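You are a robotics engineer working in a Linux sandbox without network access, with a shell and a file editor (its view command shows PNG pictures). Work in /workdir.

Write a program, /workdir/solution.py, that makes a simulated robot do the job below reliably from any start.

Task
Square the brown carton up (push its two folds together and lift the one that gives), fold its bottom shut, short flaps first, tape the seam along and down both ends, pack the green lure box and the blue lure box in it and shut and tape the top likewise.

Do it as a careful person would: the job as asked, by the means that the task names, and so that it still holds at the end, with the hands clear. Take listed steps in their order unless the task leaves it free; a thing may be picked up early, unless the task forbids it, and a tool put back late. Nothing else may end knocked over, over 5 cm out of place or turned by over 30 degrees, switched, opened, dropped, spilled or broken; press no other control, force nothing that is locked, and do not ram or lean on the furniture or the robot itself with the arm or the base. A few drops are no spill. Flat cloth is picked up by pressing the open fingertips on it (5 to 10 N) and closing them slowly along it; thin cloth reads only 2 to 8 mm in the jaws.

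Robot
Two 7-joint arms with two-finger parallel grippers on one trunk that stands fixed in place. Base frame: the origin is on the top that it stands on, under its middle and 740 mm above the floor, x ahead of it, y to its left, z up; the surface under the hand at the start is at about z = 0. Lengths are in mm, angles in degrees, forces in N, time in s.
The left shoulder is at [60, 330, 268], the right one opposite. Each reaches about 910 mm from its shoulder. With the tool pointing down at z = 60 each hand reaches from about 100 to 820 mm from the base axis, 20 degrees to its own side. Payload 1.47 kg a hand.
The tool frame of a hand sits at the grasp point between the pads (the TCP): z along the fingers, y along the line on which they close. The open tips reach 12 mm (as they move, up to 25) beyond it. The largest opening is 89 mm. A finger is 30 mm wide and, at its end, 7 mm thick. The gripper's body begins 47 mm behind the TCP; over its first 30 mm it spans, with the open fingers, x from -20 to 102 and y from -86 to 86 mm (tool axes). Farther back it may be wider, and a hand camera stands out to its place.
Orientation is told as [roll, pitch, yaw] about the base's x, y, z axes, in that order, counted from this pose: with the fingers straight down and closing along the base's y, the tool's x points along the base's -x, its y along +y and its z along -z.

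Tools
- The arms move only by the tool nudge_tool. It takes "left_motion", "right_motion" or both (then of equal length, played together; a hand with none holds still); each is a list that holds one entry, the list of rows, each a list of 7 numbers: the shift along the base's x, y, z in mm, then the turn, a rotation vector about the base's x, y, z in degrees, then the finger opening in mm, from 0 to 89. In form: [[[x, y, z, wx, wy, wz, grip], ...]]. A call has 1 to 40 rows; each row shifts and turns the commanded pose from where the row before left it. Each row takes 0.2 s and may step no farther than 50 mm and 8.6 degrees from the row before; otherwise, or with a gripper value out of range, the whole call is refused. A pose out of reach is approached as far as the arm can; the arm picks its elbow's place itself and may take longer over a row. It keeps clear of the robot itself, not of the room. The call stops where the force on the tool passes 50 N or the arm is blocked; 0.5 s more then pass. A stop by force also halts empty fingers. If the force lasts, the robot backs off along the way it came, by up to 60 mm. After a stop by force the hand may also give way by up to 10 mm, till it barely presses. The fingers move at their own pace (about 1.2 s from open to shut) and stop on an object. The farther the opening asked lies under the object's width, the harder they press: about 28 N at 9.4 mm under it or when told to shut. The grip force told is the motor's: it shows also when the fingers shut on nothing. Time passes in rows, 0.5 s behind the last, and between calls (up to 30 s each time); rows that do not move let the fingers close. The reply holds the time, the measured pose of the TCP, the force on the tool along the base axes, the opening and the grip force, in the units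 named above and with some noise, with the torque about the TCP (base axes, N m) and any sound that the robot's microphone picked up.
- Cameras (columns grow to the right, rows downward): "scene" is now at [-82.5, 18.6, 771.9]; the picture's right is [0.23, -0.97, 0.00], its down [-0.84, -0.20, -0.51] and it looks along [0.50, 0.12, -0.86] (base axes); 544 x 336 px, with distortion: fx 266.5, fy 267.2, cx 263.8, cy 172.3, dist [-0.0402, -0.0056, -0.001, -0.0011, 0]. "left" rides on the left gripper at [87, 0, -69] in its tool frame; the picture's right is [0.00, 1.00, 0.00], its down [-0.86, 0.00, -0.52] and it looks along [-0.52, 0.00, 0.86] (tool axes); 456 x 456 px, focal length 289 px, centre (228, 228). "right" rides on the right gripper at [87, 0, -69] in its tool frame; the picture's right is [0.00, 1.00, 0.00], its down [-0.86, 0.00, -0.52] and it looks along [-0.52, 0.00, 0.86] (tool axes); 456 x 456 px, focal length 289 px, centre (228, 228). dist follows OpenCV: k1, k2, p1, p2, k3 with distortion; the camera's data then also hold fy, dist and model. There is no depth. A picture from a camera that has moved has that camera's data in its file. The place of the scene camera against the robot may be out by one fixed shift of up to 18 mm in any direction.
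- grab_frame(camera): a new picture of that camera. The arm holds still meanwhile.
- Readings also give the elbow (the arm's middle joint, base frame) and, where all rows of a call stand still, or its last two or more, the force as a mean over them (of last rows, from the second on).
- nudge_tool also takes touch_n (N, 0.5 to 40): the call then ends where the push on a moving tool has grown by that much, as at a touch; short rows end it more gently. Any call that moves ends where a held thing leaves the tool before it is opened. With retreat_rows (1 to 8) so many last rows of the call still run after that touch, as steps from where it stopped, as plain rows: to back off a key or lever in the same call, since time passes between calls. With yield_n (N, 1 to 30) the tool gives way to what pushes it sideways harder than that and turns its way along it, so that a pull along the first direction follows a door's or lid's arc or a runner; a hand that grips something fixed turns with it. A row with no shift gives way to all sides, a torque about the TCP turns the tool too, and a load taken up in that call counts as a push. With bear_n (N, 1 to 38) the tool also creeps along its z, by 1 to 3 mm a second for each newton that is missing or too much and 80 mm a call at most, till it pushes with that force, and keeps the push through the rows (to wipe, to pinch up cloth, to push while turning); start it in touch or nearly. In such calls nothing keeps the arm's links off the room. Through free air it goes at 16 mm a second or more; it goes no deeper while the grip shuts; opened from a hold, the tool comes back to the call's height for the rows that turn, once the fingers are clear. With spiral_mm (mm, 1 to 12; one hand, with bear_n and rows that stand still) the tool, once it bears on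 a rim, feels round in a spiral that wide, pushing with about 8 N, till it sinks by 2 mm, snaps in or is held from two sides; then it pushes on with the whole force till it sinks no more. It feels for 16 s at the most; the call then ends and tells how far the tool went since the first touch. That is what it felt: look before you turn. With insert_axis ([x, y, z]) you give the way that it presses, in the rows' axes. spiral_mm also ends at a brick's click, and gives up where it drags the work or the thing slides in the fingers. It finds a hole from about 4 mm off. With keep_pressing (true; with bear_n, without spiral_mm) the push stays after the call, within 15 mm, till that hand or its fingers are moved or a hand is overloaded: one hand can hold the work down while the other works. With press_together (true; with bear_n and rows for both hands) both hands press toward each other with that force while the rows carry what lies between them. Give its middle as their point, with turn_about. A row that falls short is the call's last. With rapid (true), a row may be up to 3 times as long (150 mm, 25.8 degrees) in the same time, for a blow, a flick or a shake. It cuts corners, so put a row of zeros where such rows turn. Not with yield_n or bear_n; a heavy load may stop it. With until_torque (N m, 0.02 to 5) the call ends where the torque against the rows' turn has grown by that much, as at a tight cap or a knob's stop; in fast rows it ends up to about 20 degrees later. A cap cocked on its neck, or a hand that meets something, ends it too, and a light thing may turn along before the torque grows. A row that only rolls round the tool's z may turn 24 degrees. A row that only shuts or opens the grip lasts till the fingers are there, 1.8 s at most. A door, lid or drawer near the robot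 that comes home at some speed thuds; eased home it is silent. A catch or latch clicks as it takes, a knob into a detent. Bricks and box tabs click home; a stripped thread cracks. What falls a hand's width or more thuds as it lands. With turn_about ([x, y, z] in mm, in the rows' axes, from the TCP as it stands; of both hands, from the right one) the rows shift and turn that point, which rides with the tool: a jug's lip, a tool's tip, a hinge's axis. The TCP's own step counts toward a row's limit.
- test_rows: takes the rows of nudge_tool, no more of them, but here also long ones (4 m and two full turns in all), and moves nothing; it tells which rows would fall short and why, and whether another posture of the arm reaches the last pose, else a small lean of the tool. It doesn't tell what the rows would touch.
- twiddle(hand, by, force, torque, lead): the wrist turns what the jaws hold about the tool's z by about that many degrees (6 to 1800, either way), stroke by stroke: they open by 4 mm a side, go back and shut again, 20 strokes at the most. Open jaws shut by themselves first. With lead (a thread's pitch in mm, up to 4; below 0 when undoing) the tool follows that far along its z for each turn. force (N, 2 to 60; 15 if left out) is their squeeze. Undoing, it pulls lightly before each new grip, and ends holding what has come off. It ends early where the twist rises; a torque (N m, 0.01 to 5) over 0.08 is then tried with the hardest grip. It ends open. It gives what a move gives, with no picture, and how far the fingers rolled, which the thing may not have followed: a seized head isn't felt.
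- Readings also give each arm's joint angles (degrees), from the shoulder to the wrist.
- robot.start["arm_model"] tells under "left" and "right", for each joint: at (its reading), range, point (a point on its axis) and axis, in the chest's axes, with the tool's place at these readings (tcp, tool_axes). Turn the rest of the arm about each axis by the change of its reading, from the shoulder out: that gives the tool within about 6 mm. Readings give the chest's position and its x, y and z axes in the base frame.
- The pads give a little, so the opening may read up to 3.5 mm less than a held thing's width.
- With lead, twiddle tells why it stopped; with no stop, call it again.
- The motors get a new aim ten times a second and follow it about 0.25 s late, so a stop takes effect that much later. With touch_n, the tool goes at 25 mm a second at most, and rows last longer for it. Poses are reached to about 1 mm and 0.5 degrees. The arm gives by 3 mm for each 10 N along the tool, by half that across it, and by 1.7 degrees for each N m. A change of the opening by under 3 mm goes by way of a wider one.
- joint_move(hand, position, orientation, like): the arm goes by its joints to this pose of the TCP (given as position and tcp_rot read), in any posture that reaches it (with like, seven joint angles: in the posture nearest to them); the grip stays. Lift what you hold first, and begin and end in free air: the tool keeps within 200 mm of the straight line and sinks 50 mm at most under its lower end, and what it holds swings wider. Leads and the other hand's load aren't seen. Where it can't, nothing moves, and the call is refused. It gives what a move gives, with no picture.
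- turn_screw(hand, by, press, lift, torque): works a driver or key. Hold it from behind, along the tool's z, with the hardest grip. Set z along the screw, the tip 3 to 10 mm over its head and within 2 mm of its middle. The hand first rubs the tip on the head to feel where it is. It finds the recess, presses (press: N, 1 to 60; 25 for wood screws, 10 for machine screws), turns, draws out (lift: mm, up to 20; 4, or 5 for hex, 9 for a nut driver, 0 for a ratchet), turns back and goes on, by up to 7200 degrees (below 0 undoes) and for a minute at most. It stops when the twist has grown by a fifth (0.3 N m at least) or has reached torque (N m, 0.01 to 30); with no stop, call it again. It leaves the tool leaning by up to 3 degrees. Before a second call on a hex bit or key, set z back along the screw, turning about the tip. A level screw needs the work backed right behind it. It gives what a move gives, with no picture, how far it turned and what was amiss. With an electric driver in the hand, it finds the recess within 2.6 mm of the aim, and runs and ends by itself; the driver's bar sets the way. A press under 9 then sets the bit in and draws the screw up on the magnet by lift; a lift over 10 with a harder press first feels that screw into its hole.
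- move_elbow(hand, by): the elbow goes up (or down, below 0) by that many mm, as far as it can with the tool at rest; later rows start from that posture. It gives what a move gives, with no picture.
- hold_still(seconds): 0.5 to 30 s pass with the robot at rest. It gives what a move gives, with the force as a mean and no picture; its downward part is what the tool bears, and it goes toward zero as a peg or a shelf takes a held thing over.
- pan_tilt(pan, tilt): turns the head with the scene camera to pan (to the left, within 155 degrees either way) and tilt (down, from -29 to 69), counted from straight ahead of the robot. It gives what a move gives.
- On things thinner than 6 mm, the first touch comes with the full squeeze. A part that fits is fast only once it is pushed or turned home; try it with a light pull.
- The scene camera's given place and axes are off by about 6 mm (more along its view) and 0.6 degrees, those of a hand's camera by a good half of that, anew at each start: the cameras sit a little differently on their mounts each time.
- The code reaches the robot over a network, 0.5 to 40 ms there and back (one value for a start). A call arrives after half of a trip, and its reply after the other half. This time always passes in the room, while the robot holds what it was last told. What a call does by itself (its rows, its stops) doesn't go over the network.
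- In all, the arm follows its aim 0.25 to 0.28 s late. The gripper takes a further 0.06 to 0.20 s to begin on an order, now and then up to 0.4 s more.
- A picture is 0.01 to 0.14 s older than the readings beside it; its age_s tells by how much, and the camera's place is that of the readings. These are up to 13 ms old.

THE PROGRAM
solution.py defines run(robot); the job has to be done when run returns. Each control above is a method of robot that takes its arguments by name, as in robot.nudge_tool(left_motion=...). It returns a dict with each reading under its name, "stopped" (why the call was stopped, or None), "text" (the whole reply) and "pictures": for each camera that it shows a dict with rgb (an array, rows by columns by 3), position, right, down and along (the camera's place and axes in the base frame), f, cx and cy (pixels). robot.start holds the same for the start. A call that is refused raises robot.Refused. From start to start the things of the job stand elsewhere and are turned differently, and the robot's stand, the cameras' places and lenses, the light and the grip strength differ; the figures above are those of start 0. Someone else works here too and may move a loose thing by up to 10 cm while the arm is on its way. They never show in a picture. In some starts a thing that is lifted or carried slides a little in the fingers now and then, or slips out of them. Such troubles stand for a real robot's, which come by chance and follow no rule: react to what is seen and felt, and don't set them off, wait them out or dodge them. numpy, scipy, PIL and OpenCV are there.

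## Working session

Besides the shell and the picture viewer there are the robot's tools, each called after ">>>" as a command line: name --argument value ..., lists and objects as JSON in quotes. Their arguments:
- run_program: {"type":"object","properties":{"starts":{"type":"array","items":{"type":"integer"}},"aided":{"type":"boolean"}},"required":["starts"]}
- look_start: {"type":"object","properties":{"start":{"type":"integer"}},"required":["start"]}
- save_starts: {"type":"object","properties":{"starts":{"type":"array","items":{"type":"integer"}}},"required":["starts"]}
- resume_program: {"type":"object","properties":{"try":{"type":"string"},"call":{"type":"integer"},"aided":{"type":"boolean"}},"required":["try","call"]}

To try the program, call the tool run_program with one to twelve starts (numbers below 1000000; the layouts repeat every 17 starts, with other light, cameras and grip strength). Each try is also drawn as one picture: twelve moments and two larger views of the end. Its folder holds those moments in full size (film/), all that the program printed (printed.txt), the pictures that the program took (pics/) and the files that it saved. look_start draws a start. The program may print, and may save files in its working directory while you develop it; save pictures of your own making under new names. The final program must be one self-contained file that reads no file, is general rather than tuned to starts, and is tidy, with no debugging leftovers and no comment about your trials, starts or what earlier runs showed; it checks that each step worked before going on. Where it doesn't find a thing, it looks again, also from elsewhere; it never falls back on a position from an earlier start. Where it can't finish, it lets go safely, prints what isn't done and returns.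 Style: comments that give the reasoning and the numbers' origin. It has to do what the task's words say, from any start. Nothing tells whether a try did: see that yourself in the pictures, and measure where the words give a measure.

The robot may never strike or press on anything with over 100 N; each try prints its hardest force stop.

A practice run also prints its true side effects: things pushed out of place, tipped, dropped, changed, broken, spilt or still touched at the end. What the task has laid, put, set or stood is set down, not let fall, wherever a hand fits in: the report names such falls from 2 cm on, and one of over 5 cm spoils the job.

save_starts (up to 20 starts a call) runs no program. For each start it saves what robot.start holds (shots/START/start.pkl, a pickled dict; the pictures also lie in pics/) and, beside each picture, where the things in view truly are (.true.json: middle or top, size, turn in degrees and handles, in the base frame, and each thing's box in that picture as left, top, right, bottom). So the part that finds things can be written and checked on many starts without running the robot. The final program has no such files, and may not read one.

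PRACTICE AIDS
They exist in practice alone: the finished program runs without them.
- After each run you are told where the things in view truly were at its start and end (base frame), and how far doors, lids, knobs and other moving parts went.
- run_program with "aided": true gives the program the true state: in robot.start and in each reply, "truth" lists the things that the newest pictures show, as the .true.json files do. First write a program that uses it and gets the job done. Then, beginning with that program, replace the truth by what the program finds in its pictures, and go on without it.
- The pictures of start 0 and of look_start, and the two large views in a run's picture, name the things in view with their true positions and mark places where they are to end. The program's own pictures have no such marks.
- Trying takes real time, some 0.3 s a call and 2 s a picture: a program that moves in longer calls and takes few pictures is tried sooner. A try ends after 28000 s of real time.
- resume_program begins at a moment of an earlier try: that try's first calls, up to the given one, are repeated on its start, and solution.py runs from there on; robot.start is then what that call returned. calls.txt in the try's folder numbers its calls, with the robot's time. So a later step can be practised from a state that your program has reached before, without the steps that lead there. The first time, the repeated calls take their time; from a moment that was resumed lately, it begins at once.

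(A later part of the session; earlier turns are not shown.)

View /workdir/v/a.png

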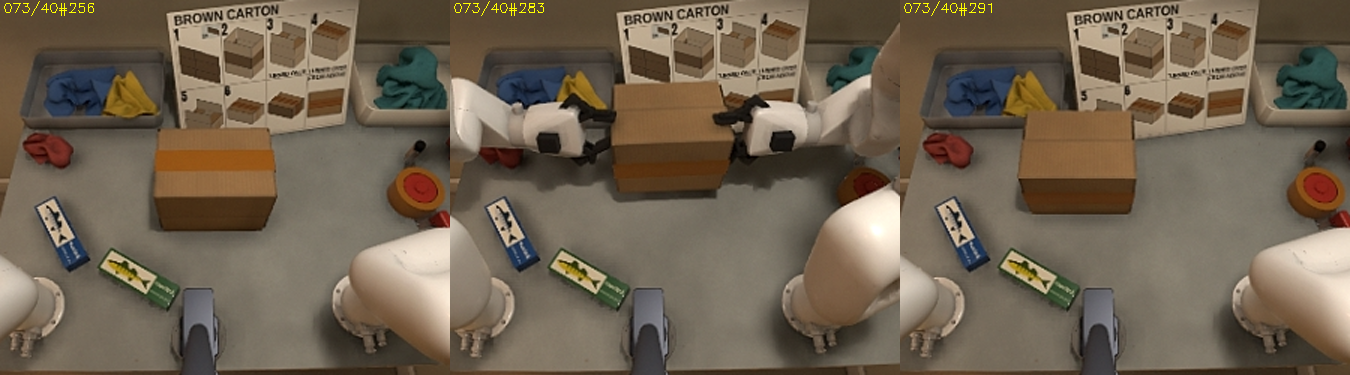

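```bash
cd /workdir/src; wc -l *.py; cat a_geom.py
```

```text
  228 a_geom.py
  317 b_arm.py
  443 c_eyes.py
  780 d_job.py
   18 e_run.py
 1786 total
"""Square up a flat carton, tape its bottom, pack two lure boxes and tape its top.

Lengths are in mm, angles in degrees and forces in N, all in the robot's base frame.
A pose is a pair (TCP, matrix whose columns are the tool's axes).
"""
import contextlib
import itertools
import re

import cv2
import numpy as np
from scipy.spatial.transform import Rotation

X, Y, Z = np.eye(3)
LEFT, RIGHT = HANDS = ('left', 'right')
SIDE = {LEFT: 1, RIGHT: -1}
OTHER = {LEFT: RIGHT, RIGHT: LEFT}
TOOL_DOWN = np.diag([-1., 1., -1.])       # the attitude that roll, pitch and yaw count from

# The carton, as measured with the hand cameras.
LONG, SHORT, CARD = 220., 150., 4.        # inside lengths of its walls; thickness of the card
FLAP = 76.                                # from a flap's crease to its edge
LONG_CREASE, SHORT_CREASE = 43.3, 39.3    # the flaps' creases, from the middle of the walls
HALF_OPEN = LONG_CREASE + FLAP            # height of that middle when it stands on open flaps
HALF_SHUT = LONG_CREASE + CARD / 2        # and when it stands on shut ones
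END = LONG / 2 + CARD                     # from the middle to the outside of an end wall
FLAT = LONG + SHORT                       # from fold to fold while it is flat
# How far the upper flaps (the short ones, the far one, the near one) are folded in at each stage.
OPEN, SHORT_IN, AJAR, SHUT = (0, 0, 0), (80, 0, 0), (87, 45, 45), (90, 90, 90)
LURE_BOX = np.array([165., 50., 32.])
LURES = ('green', 'blue')

# The tape gun lies on its side. Its axes: a from handle to roller, c up, b = c x a; the origin is
# on the bench under the middle of its outline.
ROLL_AT, ROLL_RADIUS, HUB_RADIUS, ROLL_TOP = np.array([37., 10., 0.]), 56., 38., 54.
KNOB_RADIUS = 14.                         # it stands 4 mm proud of the hub, over the centre of mass
ROLLER_AT, ROLLER_RADIUS = np.array([141., -50., 29.]), 12.5
HANDLE_AT, HANDLE_SIZE = np.array([-90., -17., 29.]), np.array([135., 22., 30.])
GUN_BALLS = [(141, -50, 29, 28), (100, -30, 29, 35), (34, 10, 29, 62), (-70, -17, 29, 20),
             (-110, -17, 29, 20), (-145, -17, 29, 20)]     # middles and radii that cover it
GUN_GRASP = np.array([-51., -17., 31.5])  # as near to the roll as the fingers fit
# The fingers slant along the handle, so that the wrist is above the gun while taping. At 47 degrees
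# the handle's end meets the palm, which keeps the gun's weight from turning it any farther.
GUN_SLANT = 45.5

# Places chosen so that both arms reach all that they must with room to spare.
SQUARING_FOLD = np.array([320., 105., 0.])    # the flat carton's left fold
DRAG_AT = 130.                                # from there to the fingers that slide it
WORK_PLACE = np.array([300., -35., 0.])       # the standing carton, its long side along y


class Trouble(Exception):
    """A step did not do what it should."""


def vec(*values):
    return np.array(values, float)


def unit(v):
    return np.asarray(v, float) / np.linalg.norm(v)


def cos(angle):
    return np.cos(np.radians(angle))


def sin(angle):
    return np.sin(np.radians(angle))


def wrap(angle, period=360):
    return (angle + period / 2) % period - period / 2


def heading(yaw):
    return vec(cos(yaw), sin(yaw), 0)


def yaw_of(v):
    return np.degrees(np.arctan2(v[1], v[0]))


def level(point, z=0.):
    return vec(point[0], point[1], z)


def rot(axis, angle):
    return cv2.Rodrigues(unit(axis) * np.radians(angle))[0]


def turn_between(start, end):
    return Rotation.from_matrix(end @ start.T).as_rotvec(degrees=True)


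def attitude(along, camera):
    """Tool axes with the fingers along one direction and the camera toward another."""
    z = unit(along)
    x = unit(camera - z * (camera @ z))
    return np.column_stack([x, np.cross(z, x), z])


def upright(camera, lean=0.):
    """Fingers down; the wrist leans toward the camera's side, or away from it when below 0."""
    return attitude(-Z * cos(lean) - camera * sin(lean), camera)


def looking_down(place, side):
    """The pose that puts the hand's camera at a place, looking straight down, on that side of the fingers."""
    axes = upright(side, -31.2)
    return place - axes @ vec(87, 0, -69), axes


def gun_axes(forward):
    return np.column_stack([forward, np.cross(Z, forward), Z])


def gun_in_hand(slant, grasp):
    """The gun's origin and axes in the frame of the tool that holds it so."""
    axes = upright(X, -slant).T
    return -axes @ grasp, axes


def tip_length(opening):
    """How far the tips reach beyond the TCP: 12.2 when open, and they swing on 55 mm links."""
    return 12.2 + np.sqrt(55 ** 2 - (35.5 - (89 - opening) / 2) ** 2) - 42.


def on_tips(point, axes, opening=0.):
    """The pose that puts the fingertips' leading edge at a point below them. Tips are 30 wide."""
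    edge = -15 * np.clip(axes[2, 0] / sin(3), -1, 1)
    return point - axes @ vec(edge, 0, tip_length(opening)), axes


def shifted(pose, by):
    return pose[0] + by, pose[1]


def backed_off(pose, distance):
    return shifted(pose, -pose[1][:, 2] * distance)


def swung(pose, pivot, turn):
    return pivot + turn @ (pose[0] - pivot), turn @ pose[1]


def steps_between(start, end, step, turn):
    shift, angle = np.linalg.norm(end[0] - start[0]), np.linalg.norm(turn_between(start[1], end[1]))
    return max(1, int(np.ceil(max(shift / step, angle / turn) - 1e-6)))


def blend(start, end, count):
    """So many evenly spaced poses, the last of which is the end."""
    turn = np.radians(turn_between(start[1], end[1]))
    return [(start[0] + (end[0] - start[0]) * t, cv2.Rodrigues(turn * t)[0] @ start[1])
            for t in np.arange(1, count + 1) / count]


def block_distance(points, block):
    """Distance of points from a block (middle, axes, half sizes); below 0 inside it."""
    middle, axes, half = block
    beyond = np.abs((points - middle) @ axes) - half
    return np.linalg.norm(np.maximum(beyond, 0), axis=-1) + np.minimum(beyond.max(axis=-1), 0)


def block_corners(block):
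    middle, axes, half = block
    return middle + (np.array(list(itertools.product((-1, 1), repeat=3))) * half) @ axes.T


def block_between(low, high):
    return (vec(*low) + high) / 2, np.eye(3), (vec(*high) - low) / 2


class Carton:
    """The standing carton: its middle on the bench, its long direction (to the left), its waist's height."""

    def __init__(self, middle, along, waist, skew=0., flaps=OPEN):
        self.middle, self.along, self.waist, self.skew, self.flaps = level(middle), unit(level(along)), waist, skew, flaps
        self.ahead = np.cross(self.along, Z)
        self.across = rot(Z, -skew) @ self.ahead       # the way its end walls run
        self.top = waist + HALF_SHUT

    def in_place(self):
        return np.linalg.norm(self.middle - WORK_PLACE) < 25 and self.along @ Y > cos(8)

    def at(self, ahead, along, height):
        return self.middle + self.ahead * ahead + self.along * along + Z * height

    def block(self):
        top = self.top + FLAP * cos(min(self.flaps))
        return self.at(0, 0, top / 2), np.column_stack([self.ahead, self.along, Z]), vec(SHORT / 2 + CARD, END, top / 2)

    def on_flap(self, outward, axes, angle, radius, opening=0., aside=0.):
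        """The pose in which the fingertips touch an upper flap from outside, folded in by an angle.

        radius counts from the crease to the tips' inner edge, which keeps its place on the card and so does
        not drag the carton. aside counts along the crease (to the left on a long flap, ahead on a short one)."""
        if abs(outward @ self.along) > .5:
            crease = self.at(aside, 0, self.waist + SHORT_CREASE) + outward * (LONG + CARD) / 2
        else:
            crease = self.at(0, aside, self.waist + LONG_CREASE) + outward * (SHORT + CARD) / 2
        up, out = Z * cos(angle) - outward * sin(angle), Z * sin(angle) + outward * cos(angle)
        tips = np.array([axes @ vec(x, y * (7 + opening / 2), tip_length(opening)) for x in (-15, 15) for y in (-1, 1)])
        tcp = crease + up * radius - axes @ vec(-15 * np.sign(axes[:, 0] @ outward), 0, tip_length(opening))
        return tcp + out * (CARD / 2 - ((tcp + tips - crease) @ out).min()), axes


def lure_block(middle, along):
    return level(middle, max(middle[2], LURE_BOX[2] / 2)), np.column_stack([along, np.cross(Z, along), Z]), LURE_BOX / 2


def flat_block(fold, across):
    """The flat carton from the middle of its left fold and the direction from its right fold to that."""
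    return (level(fold - across * FLAT / 2, 6), np.column_stack([np.cross(across, Z), across, Z]),
            vec(HALF_OPEN, FLAT / 2, 6))


def rim(block):
    """Points round a lying block's outline, 10 mm over the bench."""
    t = np.linspace(-1, 1, 13)
    square = np.vstack([np.column_stack([t, 0 * t + side, 0 * t]) for side in (-1, 1)])
    points = block[0] + (np.vstack([square, square[:, [1, 0, 2]]]) * block[2]) @ block[1].T
    return points * vec(1, 1, 0) + Z * 10


def gap_between(one, other):
    return min(block_distance(rim(one), other).min(), block_distance(level(other[0], 10), one))
```

```bash
cd /workdir/src; cat b_arm.py
```

```text
# ---------------------------------------------------------------------------------------------
# Arms and room
# ---------------------------------------------------------------------------------------------

# What the arms keep out of, measured with the head camera and widened to hold wherever it stands.
ROOM = [block_between(*corners) for corners in (
    ((-900, -900, -200), (900, 900, 0)),        # the bench
    ((-900, -900, 0), (900, -685, 1200)),       # the wall on the right
    ((485, -900, 630), (900, 900, 665)),        # the shelf
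    ((500, 30, 0), (900, 480, 70)),             # the baskets
    ((500, -900, 0), (900, -400, 125)),
    ((380, 250, 0), (500, 440, 60)),            # the socks
    ((365, -900, 0), (500, -615, 62)),
    ((-100, -45, 0), (20, 45, 130)))]           # the foot of the head's mast
ROOM.append((vec(620, -170, 75), rot(Y, 36), vec(100, 270, 165)))     # the leaning leaflet
ROOM.append((vec(-58, 0, 400), rot(Y, -4), vec(36, 32, 420)))         # the head's mast

# Balls (link, share of its length, sideways offset, radius) that cover the upper arm and the forearm's two parts.
# The robot's own guard keeps 20 mm farther off the shoulder than its housing reaches.
ARM_BALLS = np.array([[0, 0, -20, 70], [0, 0, 62, 74], [0, .4, 55, 62], [0, .5, 0, 52], [0, .75, 0, 52], [0, 1, 0, 52],
                      [1, 0, -76, 52], [1, .7, -58, 50], [1, 0, 0, 52], [1, 1, 0, 50],
                      [2, .3, 0, 45], [2, .5, -45, 32], [2, .75, -60, 30], [2, 1, -45, 42], [2, 1, 25, 45]])
# Balls (x, y, z in the tool's axes, radius) that cover the wrist, the gripper and its camera.
HAND_BALLS = np.array([[0, 0, -260, 48], [0, 0, -215, 48], [0, 0, -170, 48], [0, 0, -130, 48],
                       [0, 0, -90, 42], [0, 45, -75, 35], [0, -45, -75, 35], [85, 0, -80, 27],
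                       [-40, 0, -105, 25]], float)
FINGER_BALLS = np.array([[0, 30, -5, 27], [0, -30, -5, 27]], float)
NO_LOAD = np.empty((0, 4))
# Joint angles that keep each arm out of the other's way and of the head camera's view of the work.
REST = {LEFT: vec(36, -58, -35, 133, -29, 98, 10), RIGHT: vec(15, -38, -30, 126, -17, 87, -8)}
LEAST_MARGIN = -3.     # the balls and blocks are all a little too large
HOLD_FORCE = 25.       # at a friction of 0.3, enough to hold the carton against the tape gun's push


class Arm:
    """One arm's kinematics, for many postures (rows of seven angles) at once."""

    def __init__(self, model, chest, side):
        self.zero = np.radians(model['at'])
        self.low, self.high = np.array(model['range'], float).T
        self.axes = np.array([unit(axis) for axis in model['axis']])
        self.cross = np.array([np.cross(np.eye(3), axis) for axis in self.axes])
        points = np.vstack([model['point'], model['tcp']]) + chest
        self.base, self.links = points[0], np.diff(points, axis=0)
        u, _, v = np.linalg.svd(np.array(model['tool_axes'], float).T)
        self.tool = u @ v
        self.to_bend = -230 * np.sign(self.links[3] @ self.axes[4])     # the forearm is cranked
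        straight = self.forward(np.zeros((1, 7)))[3][0]
        self.sideways = -side * np.sign(straight[1::2] @ straight[1])   # the left arm's angles are mirrored
        # Postures to search from: elbow up and forearm ahead.
        self.seeds = np.random.RandomState(0).uniform([-70, -50, -80, 70, -70, 30, -170],
                                                      [90, 40, 80, 160, 70, 110, 170], (48, 7))

    def forward(self, postures):
        """TCP, tool axes, and a point on each joint with its axis."""
        angles = (np.radians(postures) - self.zero)[..., None, None]
        turns = np.eye(3) + np.sin(angles) * self.cross + (1 - np.cos(angles)) * (self.cross @ self.cross)
        for joint in range(1, 7):
            turns[:, joint] = turns[:, joint - 1] @ turns[:, joint]
        points = self.base + np.cumsum(np.einsum('nkij,kj->nki', turns, self.links), axis=1)
        joints = np.concatenate([np.broadcast_to(self.base, (len(points), 1, 3)), points[:, :6]], axis=1)
        return points[:, 6], turns[:, 6] @ self.tool, joints, np.einsum('nkij,kj->nki', turns, self.axes)

    def solve(self, pose, postures, rounds):
        """Least change of the postures that reaches a pose, as the arm's own control moves it."""
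        for _ in range(rounds):
            tcp, tool, joints, axes = self.forward(postures)
            turn = Rotation.from_matrix(pose[1] @ tool.transpose(0, 2, 1)).as_rotvec()
            miss = np.hstack([pose[0] - tcp, 200 * turn])       # a radian counts as 200 mm
            error = np.linalg.norm(miss, axis=1)
            miss *= (80 / np.maximum(error, 80))[:, None]
            jacobian = np.concatenate([np.cross(axes, tcp[:, None] - joints), 200 * axes], axis=2)
            damped = np.linalg.solve(jacobian.transpose(0, 2, 1) @ jacobian + 60 * np.eye(6), miss[..., None])
            postures = np.clip(postures + np.degrees(jacobian @ damped)[..., 0], self.low, self.high)
        return postures, error

    def balls(self, postures, extra=None):
        """Middles and radii of balls that cover the arm from the shoulder to the hand."""
        tcp, tool, joints, axes = self.forward(postures)
        bend = joints[:, 4] + axes[:, 4] * self.to_bend
        starts = np.stack([joints[:, 1], joints[:, 3], bend], axis=1)
        ends = np.stack([joints[:, 2], bend, joints[:, 4]], axis=1)
        link = ARM_BALLS[:, 0].astype(int)
        middles = (starts[:, link] + (ends - starts)[:, link] * ARM_BALLS[:, 1:2]
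                   + (axes[:, 1::2] * self.sideways[:, None])[:, link] * ARM_BALLS[:, 2:3])
        hand = HAND_BALLS if extra is None else np.vstack([HAND_BALLS, extra])
        middles = np.concatenate([middles, tcp[:, None] + hand[:, :3] @ tool.transpose(0, 2, 1)], axis=1)
        return middles, np.r_[ARM_BALLS[:, 3], hand[:, 3]]

    def clearance(self, postures, blocks, balls=None, extra=None):
        """The least gap to some blocks and balls, to the robot's two pedestals and to its own shoulder."""
        middles, radii = self.balls(postures, extra)
        gap = np.min([block_distance(middles, block) for block in blocks], axis=0)
        fore = np.count_nonzero(ARM_BALLS[:, 0] < 2) + 2        # only what lies beyond can meet its own arm
        for side, first in ((1, fore), (-1, 0)):
            nearest = np.clip(middles * Z, 0, 270) + level(self.base * vec(1, side, 1))
            gap[:, first:] = np.minimum(gap, np.linalg.norm(middles - nearest, axis=2) - 62)[:, first:]
        own = np.linalg.norm(middles[:, fore:, None] - middles[:, None, :3], axis=3) - 58
        gap[:, fore:] = np.minimum(gap[:, fore:], own.min(axis=2))
        gap[:, :2] = 999        # the shoulder only turns on the spot
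        if balls is not None:
            away = np.linalg.norm(middles[:, :, None] - balls[0], axis=3) - balls[1]
            gap = np.minimum(gap, away.min(axis=2))
        return (gap - radii).min(axis=1)

    def postures_for(self, poses, present, balls=None, blocks=()):
        """Postures at the first pose from which the arm can run through the rest, and their margins."""
        starts, error = self.solve(poses[0], np.vstack([present, self.seeds]), 45)
        starts = starts[(error < .5) & (starts[:, 5] > -10) & (np.abs(starts[:, [2, 4]]) < 125).all(axis=1)]
        postures, margin = starts, np.full(len(starts), 999.)
        path = [poses[0]] + [pose for a, b in zip(poses, poses[1:])
                             for pose in blend(a, b, steps_between(a, b, 35, 10))]
        for pose in path if len(starts) else ():
            before = postures
            postures, error = self.solve(pose, postures, 4)
            to_limit = np.minimum(postures - self.low, self.high - postures).min(axis=1)
            jump = np.abs(postures - before).max(axis=1)        # large near a singular posture
            # A degree to a joint's end counts as 3 mm of room.
            margin = np.min([margin, 3 * to_limit, 110 - 2.5 * jump, np.where(error < 2, 999, -999),
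                             self.clearance(postures, ROOM + list(blocks), balls)], axis=0)
        return starts, margin

    def route_margin(self, start, ends, blocks, balls, extra):
        """Room along the joints' straight way to each end posture; its very ends count for less."""
        t = np.linspace(0, 1, 15)[1:]
        way = (start + (ends - start)[:, None] * t[:, None]).reshape(-1, 7)
        gap = self.clearance(way, blocks, balls, extra).reshape(len(ends), -1)
        here = self.clearance(start[None], blocks, balls, extra)
        grace = np.maximum(20 - here, 0) * (1 - t) ** 2 + np.maximum(20 - gap[:, -1:], 0) * t ** 2
        # joint_move refuses ways that stray 200 mm from the straight line or sink by 50 mm.
        tcp = self.forward(way)[0].reshape(len(ends), -1, 3)
        first, last = self.forward(start[None])[0][0], tcp[:, -1:]
        line = last - first
        along = np.clip(((tcp - first) * line).sum(axis=2) / ((line ** 2).sum(axis=2) + 1e-6), 0, 1)
        stray = np.linalg.norm(tcp - first - along[..., None] * line, axis=2)
        sink = np.minimum(first[2], last[..., 2]) - tcp[..., 2]
        return np.min([gap + grace, 195 - stray, 3 * (48 - sink)], axis=0).min(axis=1)


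def rows_through(poses, opening):
    return [[*map(float, b[0] - a[0]), *map(float, turn_between(a[1], b[1])), float(opening)]
            for a, b in zip(poses, poses[1:])]


class Rig:
    """The robot's controls, with the commanded poses kept and the replies checked."""

    def __init__(self, robot):
        self.robot, self.last = robot, dict(robot.start)
        chest = vec(*self.last['chest position'])
        self.arm = {hand: Arm(self.last['arm_model'][hand], chest, SIDE[hand]) for hand in HANDS}
        self.pose = {hand: self.measured(hand) for hand in HANDS}
        self.opening = {hand: min(self.width(hand), 89.) for hand in HANDS}
        self.load = {hand: NO_LOAD for hand in HANDS}               # balls round what a hand holds
        self.things = {}                                            # blocks round what lies about
        self.sounds = []

    def measured(self, hand):
        turn = Rotation.from_euler('xyz', self.last[hand + '_tcp_rot'], degrees=True)
        return vec(*self.last[hand + '_position']), turn.as_matrix() @ TOOL_DOWN

    def force(self, hand):
        return vec(*self.last[hand + '_wrist_force'])

    def width(self, hand):
        return self.last[hand + '_width']

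    def holds(self, hand):
        return self.opening[hand] == 0 and self.width(hand) > 1.5

    def posture(self, hand):
        return vec(*self.last[hand + '_joint angles'])

    def balls(self, hand):
        middles, radii = self.arm[hand].balls(self.posture(hand)[None], np.vstack([FINGER_BALLS, self.load[hand]]))
        return middles[0], radii

    def call(self, control, **arguments):
        reply = getattr(self.robot, control)(**arguments)
        self.last.update(reply)
        for heard in re.findall(r'^heard: (.*)$', reply['text'], re.M):
            self.sounds += heard.split(', ')
        return reply

    def wait(self, seconds):
        self.call('hold_still', seconds=seconds)

    def move(self, paths, step=40., grip=None, settle=0, **options):
        """Run hands through equally long lists of poses. Tells whether a touch ended the move.

        grip gives new openings; settle adds rows at rest, over which the force is averaged."""
        self.opening.update(grip or {})
        ways = {hand: [self.pose[hand]] for hand in paths}
        for ends in zip(*paths.values()):
            count = max(steps_between(way[-1], end, step, 8.) for way, end in zip(ways.values(), ends))
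            for way, end in zip(ways.values(), ends):
                way += blend(way[-1], end, count)
        ways = {hand: way[1:] + way[-1:] * settle for hand, way in ways.items()}
        while any(ways.values()):
            motions = {hand + '_motion': [rows_through([self.pose[hand]] + way[:40], self.opening[hand])]
                       for hand, way in ways.items()}
            reply = self.call('nudge_tool', **motions, **options)
            stop, short = reply['stopped'], 'out of reach' in reply['text']
            if not stop and not short:
                self.pose.update({hand: way[:40][-1] for hand, way in ways.items()})
                ways = {hand: way[40:] for hand, way in ways.items()}
                continue
            self.pose.update({hand: self.measured(hand) for hand in (HANDS if stop else paths)})
            if stop and 'as was asked' in stop:
                return True
            slipped = re.search(r'row (\d+) \((left|right) hand\): the held thing left', stop or '')
            if slipped and not len(self.load[slipped[2]]):
                # A flap that slid out from between empty fingers is no loss: go on from that row.
                rest = {hand: way[min(int(slipped[1]), len(way) - 1):] for hand, way in ways.items()}
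                return self.move(rest, step, **options)
            raise Trouble(stop or 'a pose is out of reach')
        self.check_loads()
        return False

    def check_loads(self):
        for hand in HANDS:
            if len(self.load[hand]) and not self.holds(hand):
                raise Trouble(f'what the {hand} hand held has slipped out')

    def go(self, hand, *poses, grip=None, **options):
        return self.move({hand: list(poses)}, grip=None if grip is None else {hand: grip}, **options)

    def shift(self, hand, by, **options):
        return self.go(hand, shifted(self.pose[hand], by), **options)

    def set_grip(self, **openings):
        self.move({hand: [self.pose[hand]] for hand in openings}, grip=openings)

    def press(self, hand, direction, force, stiffness, most, free=np.zeros(3)):
        """Advance by small steps till the hand pushes with a force; free is what it reads in the air.

        Unlike a stop by touch, this leaves the other hand's push as it is. Tells the way gone."""
        gone = 0.
        for _ in range(20):
            missing = force + (self.force(hand) - free) @ direction
            if abs(missing) < 1 + .1 * force:
                return gone
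            step = float(np.clip(missing / stiffness, -6, 6))
            gone += step
            if abs(gone) > most:
                break
            self.shift(hand, direction * step, step=3, settle=3)
        raise Trouble(f'the {hand} hand finds nothing firm to press on')

    def hold_down(self, hand, most):
        """Bear on the carton. The arm yields sideways as it does, at 2 N a mm; that push is taken out
        again, for it would use up the carton's friction on the bench."""
        self.press(hand, -Z, HOLD_FORCE, 3, most)
        self.shift(hand, level(self.force(hand)) / 2, settle=2)

    def margin(self, hand, poses, blocks=()):
        """The best margin with which a hand could run through these poses."""
        return self.arm[hand].postures_for(poses, self.posture(hand), self.balls(OTHER[hand]), blocks)[1].max(initial=-999)

    def reaches(self, hand, poses):
        """The robot's own word on whether a hand can run through these poses from where it is."""
        rows = rows_through([self.pose[hand], *poses], self.opening[hand])
        return 'every row is in reach' in self.robot.test_rows(**{hand + '_motion': [rows]})['text']

    def travel(self, hand, poses, mind_other=True):
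        """Go through free air to the first pose, in a posture that suits the others as well."""
        other = self.balls(OTHER[hand]) if mind_other else None
        ends, margins = self.arm[hand].postures_for(poses, self.posture(hand), other)
        if margins.max(initial=-999) < LEAST_MARGIN:
            raise Trouble(f'the {hand} hand cannot reach {np.round(poses[0][0])}')
        good = margins >= min(margins.max() - 8, 30)
        self.assume(hand, ends[good], margins[good])

    def rest(self, *hands):
        for hand in hands:
            if np.abs(self.posture(hand) - REST[hand]).max() > 6:
                self.assume(hand, REST[hand][None])

    def assume(self, hand, ends, margins=0):
        """Move by the joints, clear of everything, into the best of some postures."""
        arm, other = self.arm[hand], self.balls(OTHER[hand])
        blocks, extra = ROOM + list(self.things.values()), np.vstack([FINGER_BALLS, self.load[hand]])
        chance = np.random.RandomState(1)
        for refusals in range(8):
            start = self.posture(hand)
            rooms = arm.route_margin(start, ends, blocks, other, extra)
            pick = (3 * np.minimum(rooms, 25) + .5 * np.minimum(margins, 50) - .06 * np.abs(ends - start).sum(axis=1)).argmax()
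            end, room = ends[pick], -999 if refusals % 2 else rooms[pick]
            route = [end]
            if room < 12:
                # Go round by way of a posture between the two with the hand raised or drawn in.
                between = (start + end) / 2
                vias = between + chance.uniform(-1, 1, (150, 7)) * vec(35, 30, 30, 30, 30, 30, 40) * (1 + refusals / 6)
                vias = np.clip(vias, arm.low + 10, arm.high - 10)
                rooms = np.min([arm.clearance(vias, blocks, other, extra)] + [
                    arm.route_margin(posture, vias, blocks, other, extra) for posture in (start, end)], axis=0)
                pick = (np.minimum(rooms, 30) - .02 * np.abs(vias - between).sum(axis=1)).argmax()
                if rooms[pick] > room:
                    room, route = rooms[pick], [vias[pick], end]
            if room >= LEAST_MARGIN and all(self.joint_move(hand, posture) for posture in route):
                return
        raise Trouble(f'the {hand} hand has no free way')

    def joint_move(self, hand, posture):
        """Tells whether the robot's own guard let the arm go."""
        tcp, tool = [part[0] for part in self.arm[hand].forward(posture[None])[:2]]
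        angles = Rotation.from_matrix(tool @ TOOL_DOWN.T).as_euler('xyz', degrees=True)
        try:
            reply = self.call('joint_move', hand=hand, position=tcp.tolist(), orientation=angles.tolist(), like=posture.tolist())
        except self.robot.Refused:
            return False
        self.pose.update({each: self.measured(each) for each in (HANDS if reply['stopped'] else [hand])})
        if reply['stopped']:
            raise Trouble(reply['stopped'])
        self.check_loads()
        return True
```

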